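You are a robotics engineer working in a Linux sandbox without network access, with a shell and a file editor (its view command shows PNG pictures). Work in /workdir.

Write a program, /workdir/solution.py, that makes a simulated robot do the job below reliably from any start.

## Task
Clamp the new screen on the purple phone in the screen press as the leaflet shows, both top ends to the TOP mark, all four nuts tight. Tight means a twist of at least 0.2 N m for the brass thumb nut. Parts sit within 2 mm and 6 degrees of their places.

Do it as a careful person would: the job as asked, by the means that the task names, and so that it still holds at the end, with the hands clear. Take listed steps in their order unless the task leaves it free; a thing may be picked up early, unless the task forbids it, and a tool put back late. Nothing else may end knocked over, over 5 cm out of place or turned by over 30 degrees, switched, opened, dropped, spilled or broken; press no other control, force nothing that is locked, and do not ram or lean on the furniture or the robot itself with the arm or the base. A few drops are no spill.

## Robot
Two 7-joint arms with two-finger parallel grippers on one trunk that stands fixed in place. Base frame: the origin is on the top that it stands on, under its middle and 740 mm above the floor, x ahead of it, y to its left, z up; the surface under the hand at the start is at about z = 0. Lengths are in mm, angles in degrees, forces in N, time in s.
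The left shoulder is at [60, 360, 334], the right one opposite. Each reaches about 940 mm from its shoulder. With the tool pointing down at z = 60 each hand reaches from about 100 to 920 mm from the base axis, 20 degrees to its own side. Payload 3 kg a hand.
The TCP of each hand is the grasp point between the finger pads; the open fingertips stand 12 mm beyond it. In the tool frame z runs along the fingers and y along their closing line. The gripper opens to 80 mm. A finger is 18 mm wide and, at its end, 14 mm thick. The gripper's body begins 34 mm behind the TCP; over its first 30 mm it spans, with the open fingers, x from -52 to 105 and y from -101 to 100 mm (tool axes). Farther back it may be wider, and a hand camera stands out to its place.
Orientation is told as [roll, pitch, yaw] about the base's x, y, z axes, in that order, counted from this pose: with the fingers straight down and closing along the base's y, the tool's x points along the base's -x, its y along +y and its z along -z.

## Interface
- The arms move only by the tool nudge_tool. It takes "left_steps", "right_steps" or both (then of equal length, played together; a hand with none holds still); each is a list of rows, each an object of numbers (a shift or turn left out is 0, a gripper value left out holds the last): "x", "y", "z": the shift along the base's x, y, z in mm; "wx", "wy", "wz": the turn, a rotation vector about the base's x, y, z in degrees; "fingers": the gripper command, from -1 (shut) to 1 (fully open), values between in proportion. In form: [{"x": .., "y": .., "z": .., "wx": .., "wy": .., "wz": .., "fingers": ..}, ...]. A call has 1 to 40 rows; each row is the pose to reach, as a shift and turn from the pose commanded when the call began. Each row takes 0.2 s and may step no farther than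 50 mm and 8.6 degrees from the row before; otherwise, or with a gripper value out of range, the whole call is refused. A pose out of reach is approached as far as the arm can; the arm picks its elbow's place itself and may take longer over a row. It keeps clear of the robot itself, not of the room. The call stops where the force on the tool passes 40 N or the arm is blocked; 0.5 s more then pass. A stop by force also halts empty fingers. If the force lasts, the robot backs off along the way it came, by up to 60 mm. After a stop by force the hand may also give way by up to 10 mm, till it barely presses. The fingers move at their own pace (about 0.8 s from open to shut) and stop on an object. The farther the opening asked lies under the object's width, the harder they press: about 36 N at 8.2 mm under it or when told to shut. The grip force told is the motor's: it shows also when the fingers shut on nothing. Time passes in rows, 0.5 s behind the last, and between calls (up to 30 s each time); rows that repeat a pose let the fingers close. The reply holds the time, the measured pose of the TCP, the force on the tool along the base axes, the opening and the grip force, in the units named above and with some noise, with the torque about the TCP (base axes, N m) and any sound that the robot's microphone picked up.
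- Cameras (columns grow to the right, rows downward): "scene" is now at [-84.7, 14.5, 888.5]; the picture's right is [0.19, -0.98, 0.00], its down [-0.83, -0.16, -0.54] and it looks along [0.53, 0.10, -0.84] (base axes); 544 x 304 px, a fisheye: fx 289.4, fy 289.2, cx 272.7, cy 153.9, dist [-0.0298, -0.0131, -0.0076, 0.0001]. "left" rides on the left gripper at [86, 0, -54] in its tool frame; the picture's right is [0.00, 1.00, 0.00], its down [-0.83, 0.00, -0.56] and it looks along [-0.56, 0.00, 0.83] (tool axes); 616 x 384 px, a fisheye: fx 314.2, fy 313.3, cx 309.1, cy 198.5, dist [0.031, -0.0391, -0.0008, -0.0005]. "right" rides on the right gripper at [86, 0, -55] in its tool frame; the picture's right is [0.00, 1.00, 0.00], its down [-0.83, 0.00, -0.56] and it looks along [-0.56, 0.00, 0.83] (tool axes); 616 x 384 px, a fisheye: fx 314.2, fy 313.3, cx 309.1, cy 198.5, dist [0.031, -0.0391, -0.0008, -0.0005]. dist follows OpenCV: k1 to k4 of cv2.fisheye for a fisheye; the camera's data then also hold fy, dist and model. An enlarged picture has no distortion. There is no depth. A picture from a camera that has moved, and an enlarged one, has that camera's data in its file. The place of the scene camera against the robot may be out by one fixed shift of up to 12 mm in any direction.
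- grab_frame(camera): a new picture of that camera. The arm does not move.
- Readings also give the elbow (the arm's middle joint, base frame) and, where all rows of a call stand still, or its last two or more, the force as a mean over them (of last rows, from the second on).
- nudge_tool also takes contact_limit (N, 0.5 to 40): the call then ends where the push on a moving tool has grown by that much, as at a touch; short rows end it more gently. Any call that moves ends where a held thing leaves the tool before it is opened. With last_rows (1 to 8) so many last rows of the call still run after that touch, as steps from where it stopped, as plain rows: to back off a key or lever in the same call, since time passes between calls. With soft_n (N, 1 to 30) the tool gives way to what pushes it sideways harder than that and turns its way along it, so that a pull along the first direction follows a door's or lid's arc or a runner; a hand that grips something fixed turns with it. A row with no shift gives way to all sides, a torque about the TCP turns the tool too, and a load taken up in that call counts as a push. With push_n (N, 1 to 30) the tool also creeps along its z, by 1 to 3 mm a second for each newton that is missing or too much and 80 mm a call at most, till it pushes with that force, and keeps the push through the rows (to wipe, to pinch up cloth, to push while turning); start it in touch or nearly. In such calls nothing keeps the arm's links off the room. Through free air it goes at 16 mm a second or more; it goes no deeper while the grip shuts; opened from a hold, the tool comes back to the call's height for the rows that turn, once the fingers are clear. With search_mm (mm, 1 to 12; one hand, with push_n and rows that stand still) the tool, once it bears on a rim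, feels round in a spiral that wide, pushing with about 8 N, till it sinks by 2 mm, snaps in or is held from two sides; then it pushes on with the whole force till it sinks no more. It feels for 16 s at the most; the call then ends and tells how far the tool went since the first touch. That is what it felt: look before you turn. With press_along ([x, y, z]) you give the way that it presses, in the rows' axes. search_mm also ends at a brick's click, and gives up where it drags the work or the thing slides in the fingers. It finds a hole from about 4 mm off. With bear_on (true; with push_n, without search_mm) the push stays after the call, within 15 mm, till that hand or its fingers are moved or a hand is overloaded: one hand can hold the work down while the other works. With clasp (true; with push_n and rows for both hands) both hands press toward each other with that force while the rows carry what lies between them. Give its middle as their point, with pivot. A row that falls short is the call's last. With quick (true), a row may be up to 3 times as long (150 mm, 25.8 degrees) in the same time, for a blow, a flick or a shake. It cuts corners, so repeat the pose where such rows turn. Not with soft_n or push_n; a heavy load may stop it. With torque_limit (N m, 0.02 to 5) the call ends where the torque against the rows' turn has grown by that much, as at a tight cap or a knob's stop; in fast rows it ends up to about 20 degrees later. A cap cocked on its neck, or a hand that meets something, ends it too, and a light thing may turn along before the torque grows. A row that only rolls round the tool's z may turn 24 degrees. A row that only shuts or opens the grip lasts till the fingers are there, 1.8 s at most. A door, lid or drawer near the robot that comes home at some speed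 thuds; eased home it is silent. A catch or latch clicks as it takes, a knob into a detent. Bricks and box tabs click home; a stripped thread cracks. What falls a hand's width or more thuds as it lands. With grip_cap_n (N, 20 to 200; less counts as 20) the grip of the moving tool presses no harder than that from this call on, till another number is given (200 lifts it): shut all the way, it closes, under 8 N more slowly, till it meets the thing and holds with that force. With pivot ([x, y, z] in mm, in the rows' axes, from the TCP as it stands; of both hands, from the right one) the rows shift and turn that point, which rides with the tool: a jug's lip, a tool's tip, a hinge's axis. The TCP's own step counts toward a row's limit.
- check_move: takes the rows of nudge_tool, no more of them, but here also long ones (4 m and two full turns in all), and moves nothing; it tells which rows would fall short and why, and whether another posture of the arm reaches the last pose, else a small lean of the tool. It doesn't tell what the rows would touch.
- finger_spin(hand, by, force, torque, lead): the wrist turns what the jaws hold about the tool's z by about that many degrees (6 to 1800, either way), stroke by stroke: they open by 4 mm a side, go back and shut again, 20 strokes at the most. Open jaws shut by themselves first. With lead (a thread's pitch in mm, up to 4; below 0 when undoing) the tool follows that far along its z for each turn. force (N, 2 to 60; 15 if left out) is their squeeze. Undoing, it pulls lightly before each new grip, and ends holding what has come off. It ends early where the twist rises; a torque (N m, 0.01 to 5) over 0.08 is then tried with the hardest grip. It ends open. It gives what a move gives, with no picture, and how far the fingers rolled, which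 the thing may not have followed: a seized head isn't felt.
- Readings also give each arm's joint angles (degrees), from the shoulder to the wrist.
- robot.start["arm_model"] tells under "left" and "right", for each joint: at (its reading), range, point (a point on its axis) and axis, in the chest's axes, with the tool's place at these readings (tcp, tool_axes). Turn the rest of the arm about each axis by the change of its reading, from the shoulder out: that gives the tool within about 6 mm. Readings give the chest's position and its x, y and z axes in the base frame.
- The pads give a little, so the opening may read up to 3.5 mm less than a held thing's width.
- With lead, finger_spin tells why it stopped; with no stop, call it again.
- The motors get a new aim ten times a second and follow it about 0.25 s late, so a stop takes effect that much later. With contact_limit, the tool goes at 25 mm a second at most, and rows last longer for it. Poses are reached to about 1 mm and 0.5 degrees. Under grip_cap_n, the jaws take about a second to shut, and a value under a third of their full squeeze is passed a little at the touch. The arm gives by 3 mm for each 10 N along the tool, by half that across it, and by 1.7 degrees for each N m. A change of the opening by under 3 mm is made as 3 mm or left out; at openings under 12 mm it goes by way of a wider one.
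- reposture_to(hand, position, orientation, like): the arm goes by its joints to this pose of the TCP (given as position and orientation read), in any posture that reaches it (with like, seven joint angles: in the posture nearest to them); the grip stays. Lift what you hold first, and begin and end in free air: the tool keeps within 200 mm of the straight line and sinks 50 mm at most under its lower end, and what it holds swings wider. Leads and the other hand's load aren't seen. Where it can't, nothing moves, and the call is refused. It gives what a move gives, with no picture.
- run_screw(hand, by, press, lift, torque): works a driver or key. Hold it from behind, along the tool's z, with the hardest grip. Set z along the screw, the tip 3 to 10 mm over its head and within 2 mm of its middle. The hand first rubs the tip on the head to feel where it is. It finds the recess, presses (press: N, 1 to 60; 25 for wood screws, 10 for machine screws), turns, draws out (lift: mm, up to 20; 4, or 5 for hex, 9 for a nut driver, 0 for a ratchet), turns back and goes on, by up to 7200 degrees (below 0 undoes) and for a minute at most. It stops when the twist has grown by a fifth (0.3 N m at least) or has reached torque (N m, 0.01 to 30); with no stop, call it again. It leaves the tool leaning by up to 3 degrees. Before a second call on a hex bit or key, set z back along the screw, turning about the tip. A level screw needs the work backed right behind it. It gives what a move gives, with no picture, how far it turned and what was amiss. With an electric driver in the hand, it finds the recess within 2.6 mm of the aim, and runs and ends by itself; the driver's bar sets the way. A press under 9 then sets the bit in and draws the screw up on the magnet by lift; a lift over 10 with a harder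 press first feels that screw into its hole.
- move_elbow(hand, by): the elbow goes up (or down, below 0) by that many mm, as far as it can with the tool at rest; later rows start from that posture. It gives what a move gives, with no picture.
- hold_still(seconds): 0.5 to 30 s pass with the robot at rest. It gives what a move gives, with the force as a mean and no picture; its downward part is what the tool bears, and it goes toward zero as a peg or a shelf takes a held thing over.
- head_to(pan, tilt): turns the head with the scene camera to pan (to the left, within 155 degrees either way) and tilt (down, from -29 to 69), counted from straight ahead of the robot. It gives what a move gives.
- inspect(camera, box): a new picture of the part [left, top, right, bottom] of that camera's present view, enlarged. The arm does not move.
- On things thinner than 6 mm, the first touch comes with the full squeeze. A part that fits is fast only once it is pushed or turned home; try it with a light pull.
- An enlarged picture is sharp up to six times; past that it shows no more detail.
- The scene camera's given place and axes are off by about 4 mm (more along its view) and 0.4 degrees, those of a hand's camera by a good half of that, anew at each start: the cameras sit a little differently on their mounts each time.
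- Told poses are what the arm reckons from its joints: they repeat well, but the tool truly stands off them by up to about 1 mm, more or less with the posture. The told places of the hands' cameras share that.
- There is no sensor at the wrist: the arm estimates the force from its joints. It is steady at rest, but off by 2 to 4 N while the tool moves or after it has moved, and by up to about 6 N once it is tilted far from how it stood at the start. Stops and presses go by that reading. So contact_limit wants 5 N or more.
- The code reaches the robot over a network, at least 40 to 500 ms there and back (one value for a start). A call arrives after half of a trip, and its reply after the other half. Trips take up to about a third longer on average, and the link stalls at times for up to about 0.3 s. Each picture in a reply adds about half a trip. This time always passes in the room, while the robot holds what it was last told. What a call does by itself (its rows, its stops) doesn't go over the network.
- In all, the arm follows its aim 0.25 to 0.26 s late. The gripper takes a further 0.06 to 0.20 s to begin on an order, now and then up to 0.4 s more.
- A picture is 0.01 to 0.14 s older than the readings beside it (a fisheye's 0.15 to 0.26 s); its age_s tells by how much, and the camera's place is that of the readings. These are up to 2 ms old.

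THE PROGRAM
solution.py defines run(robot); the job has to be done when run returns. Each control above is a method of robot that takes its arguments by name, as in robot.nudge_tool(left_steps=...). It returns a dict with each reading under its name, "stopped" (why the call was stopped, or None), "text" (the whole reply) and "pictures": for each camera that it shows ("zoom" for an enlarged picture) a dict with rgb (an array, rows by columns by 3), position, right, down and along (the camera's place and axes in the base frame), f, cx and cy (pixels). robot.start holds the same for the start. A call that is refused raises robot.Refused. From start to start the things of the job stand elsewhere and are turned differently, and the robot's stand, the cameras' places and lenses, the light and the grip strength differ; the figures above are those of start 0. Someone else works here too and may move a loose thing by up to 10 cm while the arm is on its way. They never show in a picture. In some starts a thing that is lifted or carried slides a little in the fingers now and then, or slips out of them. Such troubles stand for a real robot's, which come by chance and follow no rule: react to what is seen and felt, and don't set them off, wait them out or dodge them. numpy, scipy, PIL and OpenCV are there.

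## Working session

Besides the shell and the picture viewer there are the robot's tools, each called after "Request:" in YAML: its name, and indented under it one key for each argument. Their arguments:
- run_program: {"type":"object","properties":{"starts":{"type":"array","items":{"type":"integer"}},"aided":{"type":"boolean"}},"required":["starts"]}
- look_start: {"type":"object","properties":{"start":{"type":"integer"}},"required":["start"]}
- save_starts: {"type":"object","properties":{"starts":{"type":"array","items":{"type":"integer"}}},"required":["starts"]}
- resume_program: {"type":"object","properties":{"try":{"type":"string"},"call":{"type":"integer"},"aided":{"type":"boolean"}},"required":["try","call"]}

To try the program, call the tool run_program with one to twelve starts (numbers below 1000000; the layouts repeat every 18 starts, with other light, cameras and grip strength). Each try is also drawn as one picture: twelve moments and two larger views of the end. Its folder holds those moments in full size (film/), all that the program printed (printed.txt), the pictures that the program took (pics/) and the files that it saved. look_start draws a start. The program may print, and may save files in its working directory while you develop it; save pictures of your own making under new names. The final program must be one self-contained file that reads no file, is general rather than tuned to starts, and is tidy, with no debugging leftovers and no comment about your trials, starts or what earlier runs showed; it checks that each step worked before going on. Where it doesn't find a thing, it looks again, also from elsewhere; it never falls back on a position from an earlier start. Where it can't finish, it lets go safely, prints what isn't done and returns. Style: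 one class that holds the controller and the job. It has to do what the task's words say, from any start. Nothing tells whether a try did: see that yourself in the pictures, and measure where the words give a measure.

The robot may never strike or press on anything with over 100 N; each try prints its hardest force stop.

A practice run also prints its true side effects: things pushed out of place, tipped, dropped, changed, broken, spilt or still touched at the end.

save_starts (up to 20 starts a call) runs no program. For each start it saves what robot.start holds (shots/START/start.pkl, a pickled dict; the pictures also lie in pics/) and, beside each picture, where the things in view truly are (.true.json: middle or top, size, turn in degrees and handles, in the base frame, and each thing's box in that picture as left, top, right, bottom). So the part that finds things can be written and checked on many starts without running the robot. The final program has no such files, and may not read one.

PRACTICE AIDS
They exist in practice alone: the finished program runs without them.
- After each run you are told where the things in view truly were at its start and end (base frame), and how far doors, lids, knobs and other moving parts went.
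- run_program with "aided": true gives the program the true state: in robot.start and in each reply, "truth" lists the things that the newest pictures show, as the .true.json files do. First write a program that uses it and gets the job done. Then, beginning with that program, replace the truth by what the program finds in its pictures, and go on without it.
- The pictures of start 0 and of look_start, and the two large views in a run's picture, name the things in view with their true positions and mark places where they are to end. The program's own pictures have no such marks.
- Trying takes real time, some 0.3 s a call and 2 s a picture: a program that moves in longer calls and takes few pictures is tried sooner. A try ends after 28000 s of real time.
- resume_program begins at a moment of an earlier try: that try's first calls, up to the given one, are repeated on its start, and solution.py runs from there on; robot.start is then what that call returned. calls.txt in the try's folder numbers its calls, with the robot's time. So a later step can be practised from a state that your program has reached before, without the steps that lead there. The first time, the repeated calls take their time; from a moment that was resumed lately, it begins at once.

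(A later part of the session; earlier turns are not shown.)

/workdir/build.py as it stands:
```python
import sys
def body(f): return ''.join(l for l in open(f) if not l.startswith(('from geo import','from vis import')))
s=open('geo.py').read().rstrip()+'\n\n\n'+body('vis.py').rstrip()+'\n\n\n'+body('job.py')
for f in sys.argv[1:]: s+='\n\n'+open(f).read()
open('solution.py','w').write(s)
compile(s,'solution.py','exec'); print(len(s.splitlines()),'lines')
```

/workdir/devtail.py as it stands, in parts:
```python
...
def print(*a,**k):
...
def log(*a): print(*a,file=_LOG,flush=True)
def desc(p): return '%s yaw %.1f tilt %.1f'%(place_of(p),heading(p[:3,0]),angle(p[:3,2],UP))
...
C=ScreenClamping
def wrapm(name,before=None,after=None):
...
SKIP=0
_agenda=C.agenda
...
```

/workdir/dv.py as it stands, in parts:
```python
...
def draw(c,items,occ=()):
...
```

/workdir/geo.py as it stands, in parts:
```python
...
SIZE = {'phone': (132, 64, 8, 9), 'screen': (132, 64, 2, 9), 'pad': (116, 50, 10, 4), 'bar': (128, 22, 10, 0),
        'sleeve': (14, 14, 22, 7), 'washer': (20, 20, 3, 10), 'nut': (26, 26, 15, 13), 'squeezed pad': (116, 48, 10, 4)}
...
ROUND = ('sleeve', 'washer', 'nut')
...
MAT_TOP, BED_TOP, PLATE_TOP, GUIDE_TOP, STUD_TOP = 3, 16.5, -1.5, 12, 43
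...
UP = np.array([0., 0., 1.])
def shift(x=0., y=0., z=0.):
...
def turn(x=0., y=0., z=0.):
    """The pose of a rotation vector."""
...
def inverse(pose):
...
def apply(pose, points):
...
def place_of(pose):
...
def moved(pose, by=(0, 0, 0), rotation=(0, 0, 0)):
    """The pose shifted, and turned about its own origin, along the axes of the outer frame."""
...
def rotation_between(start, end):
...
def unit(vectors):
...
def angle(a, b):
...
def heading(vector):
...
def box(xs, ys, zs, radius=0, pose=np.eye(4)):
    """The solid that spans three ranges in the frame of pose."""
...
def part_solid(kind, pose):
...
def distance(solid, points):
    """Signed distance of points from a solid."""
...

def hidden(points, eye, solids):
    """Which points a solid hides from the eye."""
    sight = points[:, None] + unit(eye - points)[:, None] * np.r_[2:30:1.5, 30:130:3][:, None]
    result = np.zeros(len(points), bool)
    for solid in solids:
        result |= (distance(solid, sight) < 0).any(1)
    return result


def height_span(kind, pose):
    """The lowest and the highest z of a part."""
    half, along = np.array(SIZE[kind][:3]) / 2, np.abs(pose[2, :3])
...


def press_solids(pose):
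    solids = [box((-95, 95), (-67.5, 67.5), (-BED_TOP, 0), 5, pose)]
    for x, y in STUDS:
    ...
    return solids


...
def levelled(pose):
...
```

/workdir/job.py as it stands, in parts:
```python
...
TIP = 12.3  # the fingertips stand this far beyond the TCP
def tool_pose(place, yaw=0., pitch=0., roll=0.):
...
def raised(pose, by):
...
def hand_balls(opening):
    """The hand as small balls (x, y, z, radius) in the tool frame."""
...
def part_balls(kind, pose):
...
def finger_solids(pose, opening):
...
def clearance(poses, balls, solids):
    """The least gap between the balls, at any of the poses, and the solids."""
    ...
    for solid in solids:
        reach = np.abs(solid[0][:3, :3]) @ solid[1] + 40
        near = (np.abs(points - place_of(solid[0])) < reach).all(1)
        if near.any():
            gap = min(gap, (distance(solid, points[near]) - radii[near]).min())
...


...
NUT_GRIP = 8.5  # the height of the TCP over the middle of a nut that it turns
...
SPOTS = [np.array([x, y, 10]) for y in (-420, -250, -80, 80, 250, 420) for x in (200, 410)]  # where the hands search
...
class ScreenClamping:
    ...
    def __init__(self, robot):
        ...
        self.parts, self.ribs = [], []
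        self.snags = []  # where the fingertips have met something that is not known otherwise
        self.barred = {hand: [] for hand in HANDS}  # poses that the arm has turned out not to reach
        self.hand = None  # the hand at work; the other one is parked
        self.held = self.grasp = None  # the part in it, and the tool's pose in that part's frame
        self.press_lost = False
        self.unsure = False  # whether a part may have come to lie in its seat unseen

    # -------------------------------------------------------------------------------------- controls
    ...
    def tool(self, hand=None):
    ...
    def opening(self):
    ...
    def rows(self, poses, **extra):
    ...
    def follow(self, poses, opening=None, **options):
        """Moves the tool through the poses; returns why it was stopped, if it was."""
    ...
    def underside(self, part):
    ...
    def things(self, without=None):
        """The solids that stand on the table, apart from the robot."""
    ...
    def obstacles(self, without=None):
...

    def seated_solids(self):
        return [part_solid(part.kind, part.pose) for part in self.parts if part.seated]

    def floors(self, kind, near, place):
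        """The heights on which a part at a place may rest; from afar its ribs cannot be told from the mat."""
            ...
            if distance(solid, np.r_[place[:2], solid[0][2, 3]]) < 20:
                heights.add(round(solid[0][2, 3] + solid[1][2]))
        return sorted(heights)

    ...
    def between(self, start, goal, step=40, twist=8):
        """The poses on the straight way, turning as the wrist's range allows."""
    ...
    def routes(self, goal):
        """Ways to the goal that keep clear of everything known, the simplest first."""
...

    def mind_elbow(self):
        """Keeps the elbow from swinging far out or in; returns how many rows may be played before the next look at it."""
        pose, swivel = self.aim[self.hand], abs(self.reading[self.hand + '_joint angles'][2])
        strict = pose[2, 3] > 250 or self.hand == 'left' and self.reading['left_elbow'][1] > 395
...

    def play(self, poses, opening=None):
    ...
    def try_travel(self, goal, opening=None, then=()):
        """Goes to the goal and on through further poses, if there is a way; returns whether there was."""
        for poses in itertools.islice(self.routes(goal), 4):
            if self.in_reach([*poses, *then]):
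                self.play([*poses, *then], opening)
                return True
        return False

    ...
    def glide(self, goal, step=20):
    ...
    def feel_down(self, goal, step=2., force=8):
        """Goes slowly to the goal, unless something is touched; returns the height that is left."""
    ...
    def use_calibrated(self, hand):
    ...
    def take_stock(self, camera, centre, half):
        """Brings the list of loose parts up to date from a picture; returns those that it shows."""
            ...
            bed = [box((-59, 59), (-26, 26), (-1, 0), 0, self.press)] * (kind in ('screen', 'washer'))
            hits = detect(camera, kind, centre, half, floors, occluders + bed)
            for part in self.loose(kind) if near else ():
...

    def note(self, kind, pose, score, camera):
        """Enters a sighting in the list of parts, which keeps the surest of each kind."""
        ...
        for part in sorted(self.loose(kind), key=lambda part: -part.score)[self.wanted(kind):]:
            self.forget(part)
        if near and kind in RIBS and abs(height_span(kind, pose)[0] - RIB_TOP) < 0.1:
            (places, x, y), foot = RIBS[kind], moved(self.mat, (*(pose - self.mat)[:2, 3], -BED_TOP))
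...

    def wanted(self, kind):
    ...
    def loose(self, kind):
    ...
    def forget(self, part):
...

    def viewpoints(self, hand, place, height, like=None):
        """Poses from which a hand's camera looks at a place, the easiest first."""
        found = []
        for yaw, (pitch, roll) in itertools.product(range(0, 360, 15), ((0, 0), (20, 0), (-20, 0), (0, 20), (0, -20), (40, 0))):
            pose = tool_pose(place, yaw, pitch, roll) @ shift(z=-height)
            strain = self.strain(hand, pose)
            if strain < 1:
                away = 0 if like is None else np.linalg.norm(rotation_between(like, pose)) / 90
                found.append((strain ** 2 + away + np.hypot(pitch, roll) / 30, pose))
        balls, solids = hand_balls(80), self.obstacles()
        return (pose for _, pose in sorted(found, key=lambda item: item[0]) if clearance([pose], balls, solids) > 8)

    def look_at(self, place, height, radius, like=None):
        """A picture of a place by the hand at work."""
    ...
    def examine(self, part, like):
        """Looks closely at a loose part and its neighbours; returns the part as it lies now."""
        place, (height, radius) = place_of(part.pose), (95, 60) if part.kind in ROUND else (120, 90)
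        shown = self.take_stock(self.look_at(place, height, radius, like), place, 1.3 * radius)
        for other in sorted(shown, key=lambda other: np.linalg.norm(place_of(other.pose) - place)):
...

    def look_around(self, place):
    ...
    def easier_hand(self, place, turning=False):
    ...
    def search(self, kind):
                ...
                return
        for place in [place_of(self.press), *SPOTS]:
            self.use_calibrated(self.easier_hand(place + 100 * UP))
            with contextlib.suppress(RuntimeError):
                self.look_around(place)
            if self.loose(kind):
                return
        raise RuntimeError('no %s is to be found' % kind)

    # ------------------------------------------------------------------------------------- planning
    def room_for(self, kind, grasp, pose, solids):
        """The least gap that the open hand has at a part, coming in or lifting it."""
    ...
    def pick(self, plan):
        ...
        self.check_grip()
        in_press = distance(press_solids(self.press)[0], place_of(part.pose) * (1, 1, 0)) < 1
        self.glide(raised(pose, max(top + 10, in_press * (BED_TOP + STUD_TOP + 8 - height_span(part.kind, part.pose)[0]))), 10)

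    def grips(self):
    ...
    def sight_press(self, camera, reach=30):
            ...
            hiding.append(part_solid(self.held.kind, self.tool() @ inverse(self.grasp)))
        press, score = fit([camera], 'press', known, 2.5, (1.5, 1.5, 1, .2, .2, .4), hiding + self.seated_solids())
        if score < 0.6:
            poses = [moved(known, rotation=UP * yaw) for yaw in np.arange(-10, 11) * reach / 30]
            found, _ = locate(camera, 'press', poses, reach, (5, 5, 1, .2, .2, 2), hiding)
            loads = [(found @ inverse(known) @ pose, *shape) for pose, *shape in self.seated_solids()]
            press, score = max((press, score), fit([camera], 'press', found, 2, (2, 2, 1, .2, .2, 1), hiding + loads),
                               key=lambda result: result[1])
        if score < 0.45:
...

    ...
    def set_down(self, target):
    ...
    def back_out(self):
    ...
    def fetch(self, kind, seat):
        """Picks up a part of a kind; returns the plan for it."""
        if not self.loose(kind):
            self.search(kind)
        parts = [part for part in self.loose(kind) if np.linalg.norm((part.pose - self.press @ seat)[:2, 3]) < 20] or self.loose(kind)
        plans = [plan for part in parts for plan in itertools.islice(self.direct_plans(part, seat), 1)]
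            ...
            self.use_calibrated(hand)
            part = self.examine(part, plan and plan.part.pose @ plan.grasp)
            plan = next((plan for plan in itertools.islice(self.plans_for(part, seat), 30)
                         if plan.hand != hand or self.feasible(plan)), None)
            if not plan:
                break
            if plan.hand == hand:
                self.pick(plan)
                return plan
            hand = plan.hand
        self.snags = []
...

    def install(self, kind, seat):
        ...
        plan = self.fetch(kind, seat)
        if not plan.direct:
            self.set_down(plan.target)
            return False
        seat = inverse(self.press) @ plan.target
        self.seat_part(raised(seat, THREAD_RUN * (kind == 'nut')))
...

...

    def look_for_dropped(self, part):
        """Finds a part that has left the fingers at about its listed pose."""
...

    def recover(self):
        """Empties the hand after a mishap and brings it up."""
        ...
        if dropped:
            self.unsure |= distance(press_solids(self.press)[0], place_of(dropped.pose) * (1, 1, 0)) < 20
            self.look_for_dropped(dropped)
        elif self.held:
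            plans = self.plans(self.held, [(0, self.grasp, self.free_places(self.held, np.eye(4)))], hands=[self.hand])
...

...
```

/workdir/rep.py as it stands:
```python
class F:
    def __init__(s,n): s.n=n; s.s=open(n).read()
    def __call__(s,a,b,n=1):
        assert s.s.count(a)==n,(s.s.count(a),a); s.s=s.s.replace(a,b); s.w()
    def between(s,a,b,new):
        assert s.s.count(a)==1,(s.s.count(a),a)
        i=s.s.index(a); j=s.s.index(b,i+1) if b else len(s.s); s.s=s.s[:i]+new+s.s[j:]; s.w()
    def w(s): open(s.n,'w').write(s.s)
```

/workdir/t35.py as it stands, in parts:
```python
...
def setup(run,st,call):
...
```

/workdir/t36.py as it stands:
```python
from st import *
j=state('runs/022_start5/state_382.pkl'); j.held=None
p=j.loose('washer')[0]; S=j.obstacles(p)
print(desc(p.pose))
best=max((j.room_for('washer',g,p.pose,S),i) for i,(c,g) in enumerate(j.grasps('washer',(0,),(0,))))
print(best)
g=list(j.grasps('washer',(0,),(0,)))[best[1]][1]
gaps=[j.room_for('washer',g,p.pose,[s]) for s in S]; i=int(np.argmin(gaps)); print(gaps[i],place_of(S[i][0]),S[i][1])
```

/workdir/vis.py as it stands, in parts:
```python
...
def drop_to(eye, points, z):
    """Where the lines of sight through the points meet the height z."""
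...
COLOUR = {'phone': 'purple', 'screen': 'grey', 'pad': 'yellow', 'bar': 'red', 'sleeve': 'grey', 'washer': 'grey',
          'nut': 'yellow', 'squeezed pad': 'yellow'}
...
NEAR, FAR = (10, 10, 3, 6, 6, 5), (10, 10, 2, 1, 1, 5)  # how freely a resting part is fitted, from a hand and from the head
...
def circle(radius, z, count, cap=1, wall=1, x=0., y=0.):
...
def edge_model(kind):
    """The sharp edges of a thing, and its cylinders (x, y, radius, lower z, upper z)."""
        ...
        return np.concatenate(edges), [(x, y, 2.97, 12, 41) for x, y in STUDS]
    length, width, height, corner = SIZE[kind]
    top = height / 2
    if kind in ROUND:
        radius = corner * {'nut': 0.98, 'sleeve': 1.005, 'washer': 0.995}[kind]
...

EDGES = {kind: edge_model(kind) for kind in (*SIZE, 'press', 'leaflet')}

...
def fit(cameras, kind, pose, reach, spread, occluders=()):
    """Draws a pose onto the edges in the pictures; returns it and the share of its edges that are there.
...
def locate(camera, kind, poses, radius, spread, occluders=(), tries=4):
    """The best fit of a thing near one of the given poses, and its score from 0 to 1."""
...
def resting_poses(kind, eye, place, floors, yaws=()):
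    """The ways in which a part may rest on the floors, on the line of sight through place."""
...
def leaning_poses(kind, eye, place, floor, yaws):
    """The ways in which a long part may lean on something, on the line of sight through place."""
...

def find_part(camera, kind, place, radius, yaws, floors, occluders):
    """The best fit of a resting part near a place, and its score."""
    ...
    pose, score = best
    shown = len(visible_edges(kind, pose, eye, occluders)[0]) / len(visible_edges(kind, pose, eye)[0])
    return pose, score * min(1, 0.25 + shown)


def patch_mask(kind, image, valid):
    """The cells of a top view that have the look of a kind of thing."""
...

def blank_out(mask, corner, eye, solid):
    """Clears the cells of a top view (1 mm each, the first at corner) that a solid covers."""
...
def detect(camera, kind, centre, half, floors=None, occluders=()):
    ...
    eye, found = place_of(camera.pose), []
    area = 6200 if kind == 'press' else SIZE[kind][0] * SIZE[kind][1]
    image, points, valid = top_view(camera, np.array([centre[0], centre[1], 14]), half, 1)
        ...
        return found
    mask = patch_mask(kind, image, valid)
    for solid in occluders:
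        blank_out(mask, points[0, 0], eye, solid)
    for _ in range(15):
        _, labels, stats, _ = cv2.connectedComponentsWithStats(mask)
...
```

```bash
cd /workdir && mkdir -p bak2 && cp geo.py vis.py job.py bak2/ && cat > e_c.py <<'E'
from rep import F
g=F('geo.py')
g("box((-95, 95), (-67.5, 67.5), (-BED_TOP, 0), 5, pose)]","box((-95, 95), (-67.5, 67.5), (-BED_TOP, PLATE_TOP), 5, pose)]")
g.between("def hidden(points","def height_span",'''def extent(solid):
    """The half sizes of the upright box round a solid."""
    return np.abs(solid[0][:3, :3]) @ solid[1]


def top_of(solid):
    return solid[0][2, 3] + extent(solid)[2]


def hidden(points, eye, solids):
    """Which points a solid hides from the eye."""
    sight = points[:, None] + unit(eye - points)[:, None] * np.r_[2:30:1.5, 30:130:3][:, None]
    low, high = sight.min((0, 1), initial=np.inf), sight.max((0, 1), initial=-np.inf)
    result = np.zeros(len(points), bool)
    for solid in solids:
        if (np.abs(place_of(solid[0]) - np.clip(place_of(solid[0]), low, high)) < extent(solid)).all():
            result |= (distance(solid, sight) < 0).any(1)
    return result


''')
v=F('vis.py')
v('''    length, width, height, corner = SIZE[kind]
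    top = height / 2
''','''    if kind == 'loaded press':  # with its bars on
        (edges, cylinders), bar = edge_model('press'), edge_model('bar')[0] @ turn(z=-90)[:3, :3]
        return np.concatenate([edges] + [bar + np.outer((1, 0, 0, 0), (x, 0, PLATE_TOP + 27)) for x in (-38, 38)]), cylinders
    length, width, height, corner = SIZE[kind]
    top = height / 2
''')
v("(*SIZE, 'press', 'leaflet')","(*SIZE, 'press', 'loaded press', 'leaflet')")
v.between("def find_part(","    shown = len(",'''def refit(camera, kind, pose, score, occluders):
    """A doubtful fit, tried anew from other heights and tilts on the same line of sight for as long as that helps."""
    tilts = [(0, 0, 0)] + [step * way for step in ((15, 30) if kind in ROUND else (5, 10)) for way in (*np.eye(3)[:2], *-np.eye(3)[:2])]
    while 0.4 < score < 0.85:
        place = place_of(pose)
        poses = [moved(pose, drop_to(place_of(camera.pose), place, place[2] + z) - place, tilt) for z in range(-8, 13, 4) for tilt in tilts]
        other, better = locate(camera, kind, poses, 6, NEAR, occluders, 6)
        if better < score + 0.02:
            break
        pose, score = other, better
    return pose, score


def find_part(camera, kind, place, radius, yaws, floors, occluders):
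    """The best fit of a resting part near a place, and its score."""
    eye = place_of(camera.pose)
    near = eye[2] < 500
    best = locate(camera, kind, resting_poses(kind, eye, place, floors, yaws), radius, NEAR if near else FAR, occluders)
    if near and kind not in ROUND and best[1] < 0.82:
        wider = np.arange(min(yaws) - 5, max(yaws) + 6, 5)
        leaning = locate(camera, kind, leaning_poses(kind, eye, place, floors[0], wider), radius + 5, NEAR, occluders, 8)
        best = max(best, refit(camera, kind, *leaning, occluders), key=lambda result: result[1])
    pose, score = refit(camera, kind, *best, occluders) if near else best
''')
v.between("def blank_out(","    area = 6200",'''def paint(mask, corner, eye, solid, value):
    """Sets the cells of a top view (1 mm each, the first at corner) that a solid covers."""
    pose, half, _ = solid
    outline = apply(pose, (half + 2) * list(itertools.product((-1, 1), repeat=3)))
    if outline[:, 2].max() < eye[2] - 10:
        cells = np.round(drop_to(eye, outline, corner[2]) - corner)[:, 1::-1].astype(np.int32)
        cv2.fillConvexPoly(mask, cv2.convexHull(cells), value)


def detect(camera, kind, centre, half, floors=None, occluders=(), carriers=()):
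    """Every thing of a kind in a patch of the table, as (pose, score).

    floors tells what it may rest on at a place. It is not sought in front of occluders, apart from the carriers.
    """
    eye, found = place_of(camera.pose), []
''')
v('''    mask = patch_mask(kind, image, valid)
    for solid in occluders:
        blank_out(mask, points[0, 0], eye, solid)
''','''    free = valid.astype(np.uint8)
    for solid, value in sorted([(s, 0) for s in occluders] + [(s, 1) for s in carriers], key=lambda item: top_of(item[0])):
        paint(free, points[0, 0], eye, solid, value)
    mask = patch_mask(kind, image, valid) & free
''')
v("blank_out(mask, points[0, 0], eye, solid)","paint(mask, points[0, 0], eye, solid, 0)")
j=F('job.py')
j('''        reach = np.abs(solid[0][:3, :3]) @ solid[1] + 40
        near = (np.abs(points - place_of(solid[0])) < reach).all(1)
''','''        near = (np.abs(points - place_of(solid[0])) < extent(solid) + 40).all(1)
''')
j("heights.add(round(solid[0][2, 3] + solid[1][2]))","heights.add(round(top_of(solid), 1))")
j('''        self.press_lost = False
        self.unsure''','''        self.press_lost = False
        self.misses = 0  # how often in a row a close look has not found its part
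        self.unsure''')
j('''    def seated_solids(self):
        return [part_solid(part.kind, part.pose) for part in self.parts if part.seated]
''','''    def seated_solids(self, but_colour=None):
        return [part_solid(part.kind, part.pose) for part in self.parts if part.seated and COLOUR[part.kind] != but_colour]

    def at_press(self, part, within):
        return distance(press_solids(self.press)[0], place_of(part.pose) * (1, 1, 0)) < within
''')
j("hits = detect(camera, kind, centre, half, floors, occluders + bed)","hits = detect(camera, kind, centre, half, floors, occluders + bed, self.seated_solids(COLOUR[kind]) * int(near))")
j.between("    def viewpoints(","        balls, solids = hand_balls(80), self.obstacles()",'''    def viewpoints(self, hand, place, height, like=None):
        """Poses from which a hand's camera looks at a place, the easiest and clearest first."""
        found, spots = [], place + circle(8, 2, 6)[:, 0]
        around = [solid for solid in self.things() if 1 < distance(solid, place) < 90]
        for yaw, (pitch, roll) in itertools.product(range(0, 360, 15), ((0, 0), (20, 0), (-20, 0), (0, 20), (0, -20), (40, 0))):
            pose = tool_pose(place, yaw, pitch, roll) @ shift(z=-height)
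            strain = self.strain(hand, pose)
            if strain < 1:
                away = 0 if like is None else np.linalg.norm(rotation_between(like, pose)) / 90
                blocked = hidden(spots, place_of(pose @ self.mount[hand]), around).mean()
                found.append((strain ** 2 + away + np.hypot(pitch, roll) / 30 + 4 * blocked, pose))
''')
j.between("        shown = self.take_stock(self.look_at(place, height, radius, like)","        self.forget(part)\n        self.look_around",'''        camera = self.look_at(place, height, radius, moved(like, rotation=UP * 100 * self.misses))
        for other in sorted(self.take_stock(camera, place, 1.3 * radius), key=lambda other: np.linalg.norm(place_of(other.pose) - place)):
            if other.kind == part.kind and np.linalg.norm(place_of(other.pose) - place) < 25:
                self.misses = 0
                return other
        self.misses += 1
''')
j("part = self.examine(part, plan and plan.part.pose @ plan.grasp)","part = self.examine(part, plan.part.pose @ plan.grasp if plan else self.tool())")
j('''        in_press = distance(press_solids(self.press)[0], place_of(part.pose) * (1, 1, 0)) < 1
        self.glide(raised(pose, max(top + 10, in_press * (BED_TOP + STUD_TOP + 8 - height_span(part.kind, part.pose)[0]))), 10)
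''','''        over_studs = BED_TOP + STUD_TOP + 8 - height_span(part.kind, part.pose)[0]
        self.glide(raised(pose, max(top + 10, over_studs * self.at_press(part, SIZE[part.kind][0] / 3))), 10)

    def drag_out(self, part):
        """Draws a part that the fingers cannot get round into the open, with the shut fingertips pressed on it."""
        kind, solids, body = part.kind, self.obstacles(part), part_balls(part.kind, raised(part.pose, 1.5))
        tips = np.r_[part.pose[:2, 3], height_span(kind, part.pose)[1] + TIP]
        resting = moved(levelled(part.pose), UP * (self.underside(part) + SIZE[kind][2] / 2 - part.pose[2, 3]))
        grasps = [grasp for cost, grasp in self.grasps(kind, (0,), (0,)) if cost < 1][::2]
        tightest = min(clearance([np.eye(4)], body, solids), 0) - 0.5
        for length, direction in itertools.product((12, 24, 40, 60), range(0, 360, 15)):
            way = turn(z=direction)[:3, 0]
            steps = [shift(*way * along) for along in np.arange(0, length + 1, 2)]
            if clearance(steps, body, solids) < tightest or all(self.room_for(kind, g, steps[-1] @ resting, solids) < 3 for g in grasps):
                continue
            for pose in sorted((tool_pose(tips + 5 * way, yaw) for yaw in range(0, 360, 15)), key=lambda p: self.strain(self.hand, p)):
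                path = [step @ pose for step in steps]
                if clearance([raised(pose, 20), *path[::2]], hand_balls(0), solids) > 1 and self.try_travel(raised(pose, 55), 0, [raised(pose, 25)]):
                    self.feel_down(raised(pose, -3), 1.5, 6)
                    self.follow([step @ self.aim[self.hand] for step in steps], push_n=7, press_along=[0, 0, -1])
                    self.aim[self.hand], part.pose = self.tool(), steps[-1] @ resting
                    return self.back_out()
        raise RuntimeError('there is no way to take the ' + kind)
''')
j('''        press, score = fit([camera], 'press', known, 2.5, (1.5, 1.5, 1, .2, .2, .4), hiding + self.seated_solids())
        if score < 0.6:
            poses = [moved(known, rotation=UP * yaw) for yaw in np.arange(-10, 11) * reach / 30]
            found, _ = locate(camera, 'press', poses, reach, (5, 5, 1, .2, .2, 2), hiding)
            loads = [(found @ inverse(known) @ pose, *shape) for pose, *shape in self.seated_solids()]
            press, score = max((press, score), fit([camera], 'press', found, 2, (2, 2, 1, .2, .2, 1), hiding + loads),
''','''        for model in ['press'] + ['loaded press'] * (not self.wanted('bar')):
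            press, score = fit([camera], model, known, 2.5, (1.5, 1.5, 1, .2, .2, .4), hiding + self.seated_solids())
            if score > 0.6:
                break
        else:
            poses = [moved(known, rotation=UP * yaw) for yaw in np.arange(-10, 11) * reach / 30]
            found, _ = locate(camera, model, poses, reach, (5, 5, 1, .2, .2, 2), hiding)
            loads = [(found @ inverse(known) @ pose, *shape) for pose, *shape in self.seated_solids()]
            press, score = max((press, score), fit([camera], model, found, 2, (2, 2, 1, .2, .2, 1), hiding + loads),
''')
j('''        """Picks up a part of a kind; returns the plan for it."""''','''        """Picks up a part of a kind and returns the plan for it, or draws one into the open."""''')
j("parts = [part for part in self.loose(kind) if np.linalg.norm((part.pose - self.press @ seat)[:2, 3]) < 20] or self.loose(kind)",
  "parts = [part for part in self.loose(kind) if self.at_press(part, 15)] or self.loose(kind)")
j('''        self.snags = []
        raise RuntimeError('there is no way to take the ' + kind)

    def install''','''        self.snags = []
        self.drag_out(part)

    def install''')
j('''        if not plan.direct:
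            self.set_down(plan.target)
            return False
''','''        if not plan:
            return False
        if not plan.direct:
            self.set_down(plan.target)
            return False
''')
j("self.unsure |= distance(press_solids(self.press)[0], place_of(dropped.pose) * (1, 1, 0)) < 20","self.unsure |= self.at_press(dropped, 20)")
j('''        """Goes to the goal and on through further poses, if there is a way; returns whether there was."""
''','''        """Goes to the goal and on through further poses, if there is a way; returns whether there was."""
        if self.swivel() > 45 and not self.held and self.aim[self.hand][2, 3] > 90:
            self.glide(raised(self.aim[self.hand], max(85 + 0.7 * self.swivel() - self.aim[self.hand][2, 3], 1)))
            self.mind_elbow()
''')
j('''    def mind_elbow(self):''','''    def swivel(self):
        return abs(self.reading[self.hand + '_joint angles'][2])

    def mind_elbow(self):''')
j("pose, swivel = self.aim[self.hand], abs(self.reading[self.hand + '_joint angles'][2])","pose, swivel = self.aim[self.hand], self.swivel()")
j.between("    def look_for_dropped(","    def recover(",'''    def comb(self, camera, kind, centre, yaws):
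        """Tries a kind of part at every spot round a place, where its colour may not tell it from what it lies on."""
        step, occluders = 28 if kind in ROUND else 50, self.occluders(True)
        for offset in sorted(itertools.product(range(-4, 5), range(-4, 5), [0]), key=np.linalg.norm):
            place = centre + step * np.array(offset)
            if len(self.loose(kind)) < self.wanted(kind) and distance(press_solids(self.press)[0], place * (1, 1, 0)) < 20:
                pose, score = find_part(camera, kind, place, step / 2 + 2, yaws, self.floors(kind, True, place), occluders)
                if score > 0.75:
                    self.note(kind, pose, score, camera)

    def look_for(self, kind, place, yaws):
        """Looks from up to three sides for a part that is missing from the list."""
        place = np.r_[place[:2], self.floors(kind, True, place)[-1] + 5]
        for aside in (0, 120, 120):
            camera = self.look_at(place, 150, 150, moved(self.tool(), rotation=UP * aside))
            self.take_stock(camera, place, 190)
            self.comb(camera, kind, place, yaws)
            if len(self.loose(kind)) == self.wanted(kind):
                break

''')
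j("            self.look_for_dropped(dropped)\n","            self.forget(dropped)\n            self.look_for(dropped.kind, place_of(dropped.pose), heading(dropped.pose[:3, 0]) + np.arange(-30, 31, 5))\n")
j('''        for place in [place_of(self.press), *SPOTS]:
            self.use_calibrated(self.easier_hand(place + 100 * UP))
            with contextlib.suppress(RuntimeError):
                self.look_around(place)
            if self.loose(kind):
                return
        raise RuntimeError('no %s is to be found' % kind)
''','''        self.use_calibrated(self.easier_hand(place_of(self.press) + 100 * UP))
        self.look_for(kind, place_of(self.press), np.arange(0, 180, 6))
        for place in SPOTS:
            if not self.loose(kind):
                self.use_calibrated(self.easier_hand(place + 100 * UP))
                with contextlib.suppress(RuntimeError):
                    self.look_around(place)
        if not self.loose(kind):
            raise RuntimeError('no %s is to be found' % kind)
''')
E
python e_c.py && python t36.py && python t35.py && cat > t37.py <<'E'
from t35 import *
for run,st,call in (('4',541,541),('7',504,504),('9',444,444),('11',518,518),('12',479,479),('16',465,465),('16',509,509)):
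    j,c=setup('runs/022_start'+run,st,call)
    known=j.press_seen_by[j.hand]; hid=finger_solids(j.tool(),j.opening())+j.seated_solids()
    for m in('press','loaded press'):
        p,s=fit([c],m,known,2.5,(1.5,1.5,1,.2,.2,.4),hid); print(run,m,'%.2f'%s,place_of(p)-place_of(known),rotation_between(known,p))
E
python t37.py
```

```text
[198.19 -43.6   17.5 ] yaw -6.5 tilt 0.0
(np.float64(1.8000000000000007), 27)
1.8000000000000007 [262.78  35.52   7.5 ] [95.  67.5  7.5]
74 [3, 10, np.float64(15.0), np.float64(24.5)] [272.06  78.59  18.64] yaw -88.1 tilt 10.4 0.596077218396972
74 [3, 10, np.float64(15.0), np.float64(24.5)] [270.63  77.69  26.53] yaw -89.7 tilt 3.2 0.8595456516019642
   from truth [270.62  77.53  27.02] yaw -89.6 tilt 3.0 0.8564408922572678 0.9583333333333334
77 [3, 10, np.float64(15.0), np.float64(24.5)] [266.31  85.29  18.88] yaw -89.0 tilt 7.6 0.7018858051463526
77 [3, 10, np.float64(15.0), np.float64(24.5)] [265.99  84.87  17.57] yaw -89.7 tilt 7.5 0.6072230189997451
   from truth [270.36  77.5   29.02] yaw -89.6 tilt 1.9 0.7758228874342551 0.9583333333333334
91 [3, 10, np.float64(15.0), np.float64(24.5)] [269.21  64.72  14.94] yaw -89.6 tilt 4.1 0.5789229711549471
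91 [3, 10, np.float64(15.0), np.float64(24.5)] [270.28  77.09  28.23] yaw -89.6 tilt 2.7 0.8294011689554588
   from truth [270.26  77.13  28.27] yaw -89.6 tilt 2.8 0.8106034593915713 1.0
4 press 0.32 [-0.09  0.37 -0.57] [ 0.05 -0.01  0.04]
4 loaded press 0.57 [ 0.06  1.44 -0.55] [-0.12  0.1   0.44]
7 press 0.45 [-0.04 -0.26 -0.25] [ 0.06 -0.02  0.02]
7 loaded press 0.47 [0.29 0.73 0.06] [0.02 0.13 0.17]
9 press 0.43 [-0.37  0.52  0.03] [-0.03 -0.1   0.15]
9 loaded press 0.54 [ 0.26  0.79 -0.09] [-0.06  0.05  0.2 ]
11 press 0.43 [ 0.17 -1.21 -0.04] [-0.02 -0.04 -0.03]
11 loaded press 0.60 [ 0.27 -0.6  -0.26] [-0.07  0.16 -0.12]
12 press 0.34 [-0.73  0.77  0.23] [ 0.04 -0.01  0.22]
12 loaded press 0.55 [-0.81  1.46 -0.26] [-0.01 -0.02  0.15]
16 press 0.36 [-0.74  0.49 -0.24] [ 0.04 -0.05 -0.  ]
16 loaded press 0.53 [-0.48  0.53  0.48] [ 0.05  0.09 -0.34]
16 press 0.40 [-0.18 -0.27  0.16] [-0.01 -0.03  0.04]
16 loaded press 0.52 [-0.84  0.61  0.44] [-0.01 -0.11  0.68]
```

```bash
cd /workdir && cat > t37.py <<'E'
from t35 import *
ims=[]
for run,st,call in (('7',504,504),('16',509,509)):
    j,c=setup('runs/022_start'+run,st,call)
    known=j.press_seen_by[j.hand]; hid=finger_solids(j.tool(),j.opening())+j.seated_solids()
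    p,s=fit([c],'loaded press',known,2.5,(1.5,1.5,1,.2,.2,.4),hid); print(c.image.shape)
    ims.append(cv2.resize(draw(c,[('loaded press',p)],hid),(800,800)))
cv2.imwrite('v/a.png',np.hstack(ims))
E
python t37.py
```

```text
(616, 616, 3)
(616, 616, 3)
```

View /workdir/v/a.png

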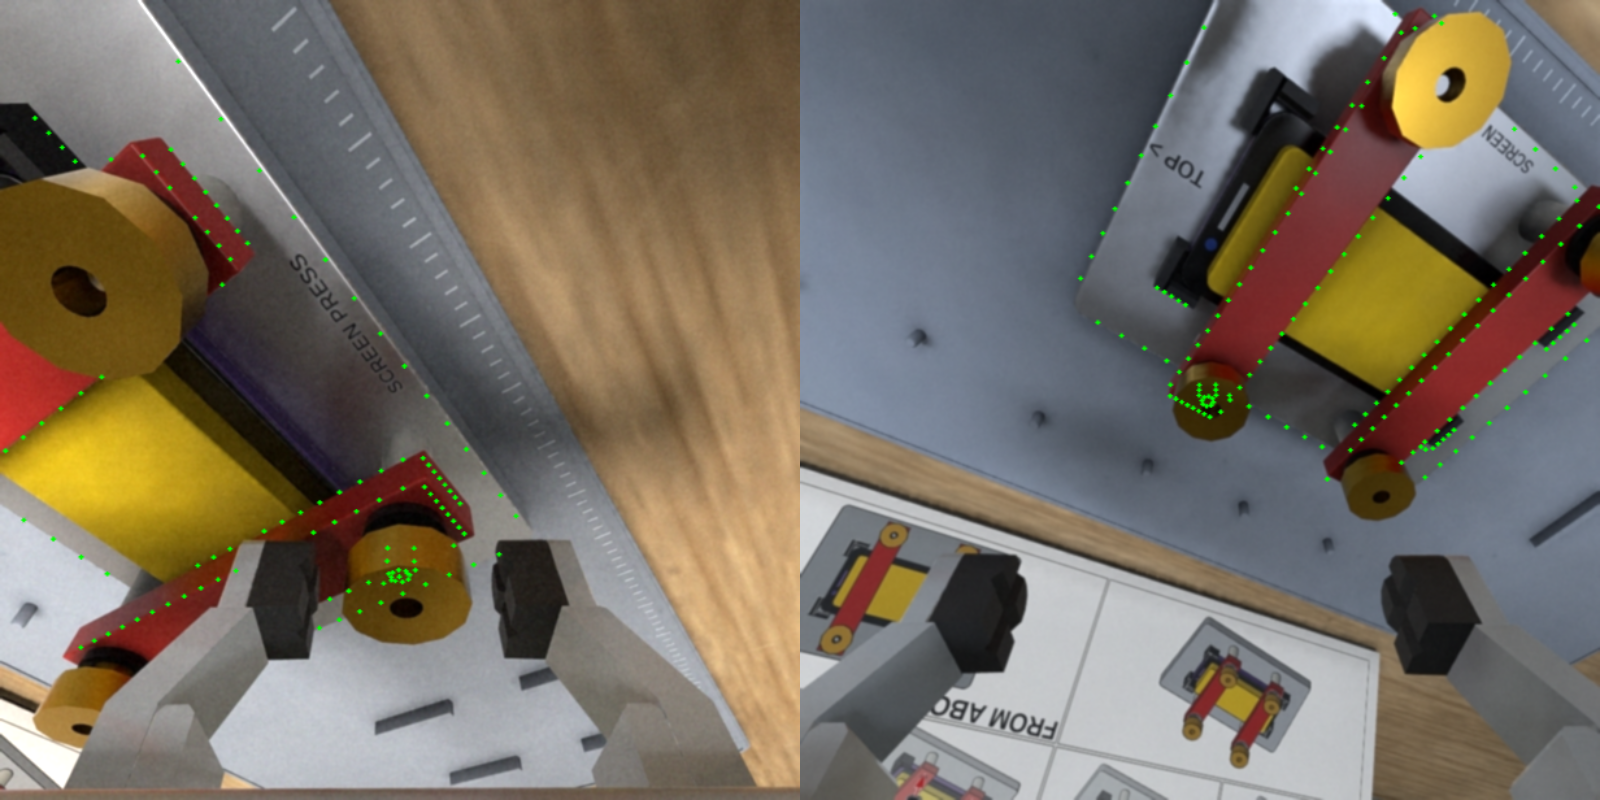

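```bash
cd /workdir && cat > t37.py <<'E'
from t35 import *
for run,st,call in (('4',541,541),('7',504,504),('9',444,444),('11',518,518),('12',479,479),('16',465,465),('16',509,509)):
    j,c=setup('runs/022_start'+run,st,call)
    known=j.press_seen_by[j.hand]; fing=finger_solids(j.tool(),j.opening()); hid=fing+[part_solid(p.kind,p.pose) for p in j.parts]
    for m in('press','loaded press'):
        p,s=fit([c],m,known,2.5,(1.5,1.5,1,.2,.2,.4),hid); print(run,m,'%.2f'%s,place_of(p)-place_of(known),rotation_between(known,p),'stud-tool',apply(p,(-38,-52,41))-place_of(j.tool()))
    if call!=509:
        g=moved(levelled(j.tool()),-UP*NUT_GRIP)
        for zs in (.5,2):
            p,s=fit([c],'nut',g,4,(3,3,zs,1,1,1),fing); print('    nut %.2f'%s,place_of(p)-place_of(j.tool()))
E
python t37.py
```

```text
4 press 0.51 [-1.    0.38  0.14] [-0.01  0.03  0.07] stud-tool [ -0.78  -0.75 -12.15]
4 loaded press 0.63 [ 0.06  1.42 -0.55] [-0.13  0.1   0.44] stud-tool [  0.08   0.04 -12.85]
    nut 0.88 [-0.02  0.17 -8.26]
    nut 0.88 [-0.13 -0.06 -8.09]
7 press 0.46 [-0.07  0.93 -0.14] [ 0.05  0.   -0.02] stud-tool [ 1.27 -0.28 -9.8 ]
7 loaded press 0.56 [0.25 0.75 0.16] [0.02 0.15 0.16] stud-tool [ 1.57 -0.6  -9.39]
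    nut 0.81 [ 0.95  0.55 -7.85]
    nut 0.84 [ 0.43 -0.14 -7.26]
9 press 0.50 [-0.45  0.66  0.31] [-0.04 -0.03  0.11] stud-tool [ -1.15   0.31 -10.95]
9 loaded press 0.63 [ 0.27  0.78 -0.06] [-0.05  0.06  0.18] stud-tool [ -0.42   0.38 -11.25]
    nut 0.76 [-0.46  1.3  -7.41]
    nut 0.85 [-0.93  0.18 -6.6 ]
11 press 0.50 [ 0.16 -1.19  0.02] [-0.01 -0.02 -0.05] stud-tool [-0.18 -0.16 -9.71]
11 loaded press 0.65 [ 0.28 -0.6  -0.27] [-0.05  0.15 -0.11] stud-tool [ 0.1   0.5  -9.87]
    nut 0.80 [ 0.59  0.54 -8.05]
    nut 0.81 [ 0.43  0.1  -7.72]
12 press 0.36 [-0.73  0.96  0.26] [0.01 0.01 0.16] stud-tool [ -0.11  -0.61 -11.52]
12 loaded press 0.61 [-0.83  1.45 -0.21] [-0.02 -0.    0.15] stud-tool [ -0.21  -0.08 -12.02]
    nut 0.84 [-0.22  0.24 -7.64]
    nut 0.86 [-0.36 -0.27 -7.3 ]
16 press 0.46 [-0.68  0.51 -0.05] [ 0.06  0.01 -0.09] stud-tool [  0.38  -0.1  -12.2 ]
16 loaded press 0.62 [-0.46  0.5   0.41] [ 0.06  0.09 -0.34] stud-tool [  0.82   0.13 -11.68]
    nut 0.82 [ 0.21  0.88 -8.4 ]
    nut 0.83 [ 0.17  0.78 -8.34]
16 press 0.47 [-0.28 -0.26  0.19] [-0.01 -0.04  0.12] stud-tool [-100.38   81.07  -85.35]
16 loaded press 0.55 [-0.57  0.62  0.3 ] [ 0.02 -0.11  0.53] stud-tool [-101.     81.58  -85.28]
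```

```bash
cd /workdir && cat > e_d.py <<'E'
from rep import F
j=F('job.py')
j('''        if self.held:
            hiding.append(part_solid(self.held.kind, self.tool() @ inverse(self.grasp)))
        for model''','''        hiding += [part_solid(part.kind, self.tool() @ inverse(self.grasp) if part is self.held else part.pose)
                   for part in self.parts if not part.seated]
        for model''')
j("        if score < 0.45:\n            self.press_lost = True","        if score < 0.4:\n            self.press_lost = True")
d=F('devtail.py')
d("sys._getframe(2).f_code.co_name=='look_for_dropped'","sys._getframe(2).f_code.co_name=='comb'")
d("if who not in('locate','sight_seat')","if who not in('locate','sight_seat','<genexpr>')")
d("RESUME=None","wrapm('drag_out',before=lambda s,p:log('PRINT-ish DRAG',p.kind,desc(p.pose)),after=lambda s,r,dt,p:log('DRAGGED',desc(p.pose),'%.1fs'%dt))\nwrapm('comb',after=lambda s,r,dt,*a:log('COMB %.1fs'%dt))\nRESUME=None")
E
python e_d.py && cat > stress.py <<'E'
TRIES=30
_seat=C.seat_part
_rng=None
def _drop(s,seat):
    global _rng
    if _rng is None: _rng=np.random.default_rng(SEED+int(abs(s.shoulder['left'][0]*1000+s.press[0,3]*1000)))
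    kind=s.held.kind
    if DROPS.get(kind,0)<=0 or _rng.random()>CHANCE.get(kind,1): return _seat(s,seat)
    DROPS[kind]-=1
    goal=s.press_seen_by[s.hand]@seat@s.grasp
    above=raised(goal,STUD_TOP+12-(seat[2,3]-SIZE[kind][2]/2))
    poses=next(s.routes(above))
    left=np.array([np.linalg.norm((p-above)[:2,3]) for p in poses])
    k=int(np.argmin(np.abs(left-_rng.uniform(10,150))))
    if k>6: s.play(poses[:k-5]); poses=poses[k-5:]; k=5
    poses=poses[:k+3]
    R=s.rows(poses+poses[-1:]*2)
    for r in R[s.hand+'_steps'][k:]: r['fingers']=min((s.opening()+14)/40-1,1.)
    s.call('nudge_tool',**R); s.aim[s.hand]=poses[-1]
    s.call('hold_still',seconds=1.5)
    log('PRINT-ish TESTDROP',kind)
    raise RuntimeError('test drop')
C.seat_part=_drop
_lf=C.look_for
def _look_for(s,kind,place,yaws):
    try: _lf(s,kind,place,yaws)
    finally:
        T=[t for t in s.reading.get('truth',[]) if {'phone':'body'}.get(kind,kind) in t['name'].split()[-1]]
        log('LANDED',kind,len(s.loose(kind)),s.wanted(kind),[(apply(inverse(s.press),t['centre']).round().tolist(),t['tilt']) for t in T],'|',[(apply(inverse(s.press),place_of(p.pose)).round().tolist(),round(angle(p.pose[:3,2],UP)),round(p.score,2)) for p in s.loose(kind)])
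C.look_for=_look_for
C.agenda=lambda s:_agenda(s)[SKIP:LAST]
E
cat > exp.py <<'E'
SEED=1; DROPS={'phone':2,'screen':3,'pad':2}; CHANCE={}; LAST=4
E
python build.py devtail.py stress.py exp.py
```

```text
1820 lines
```

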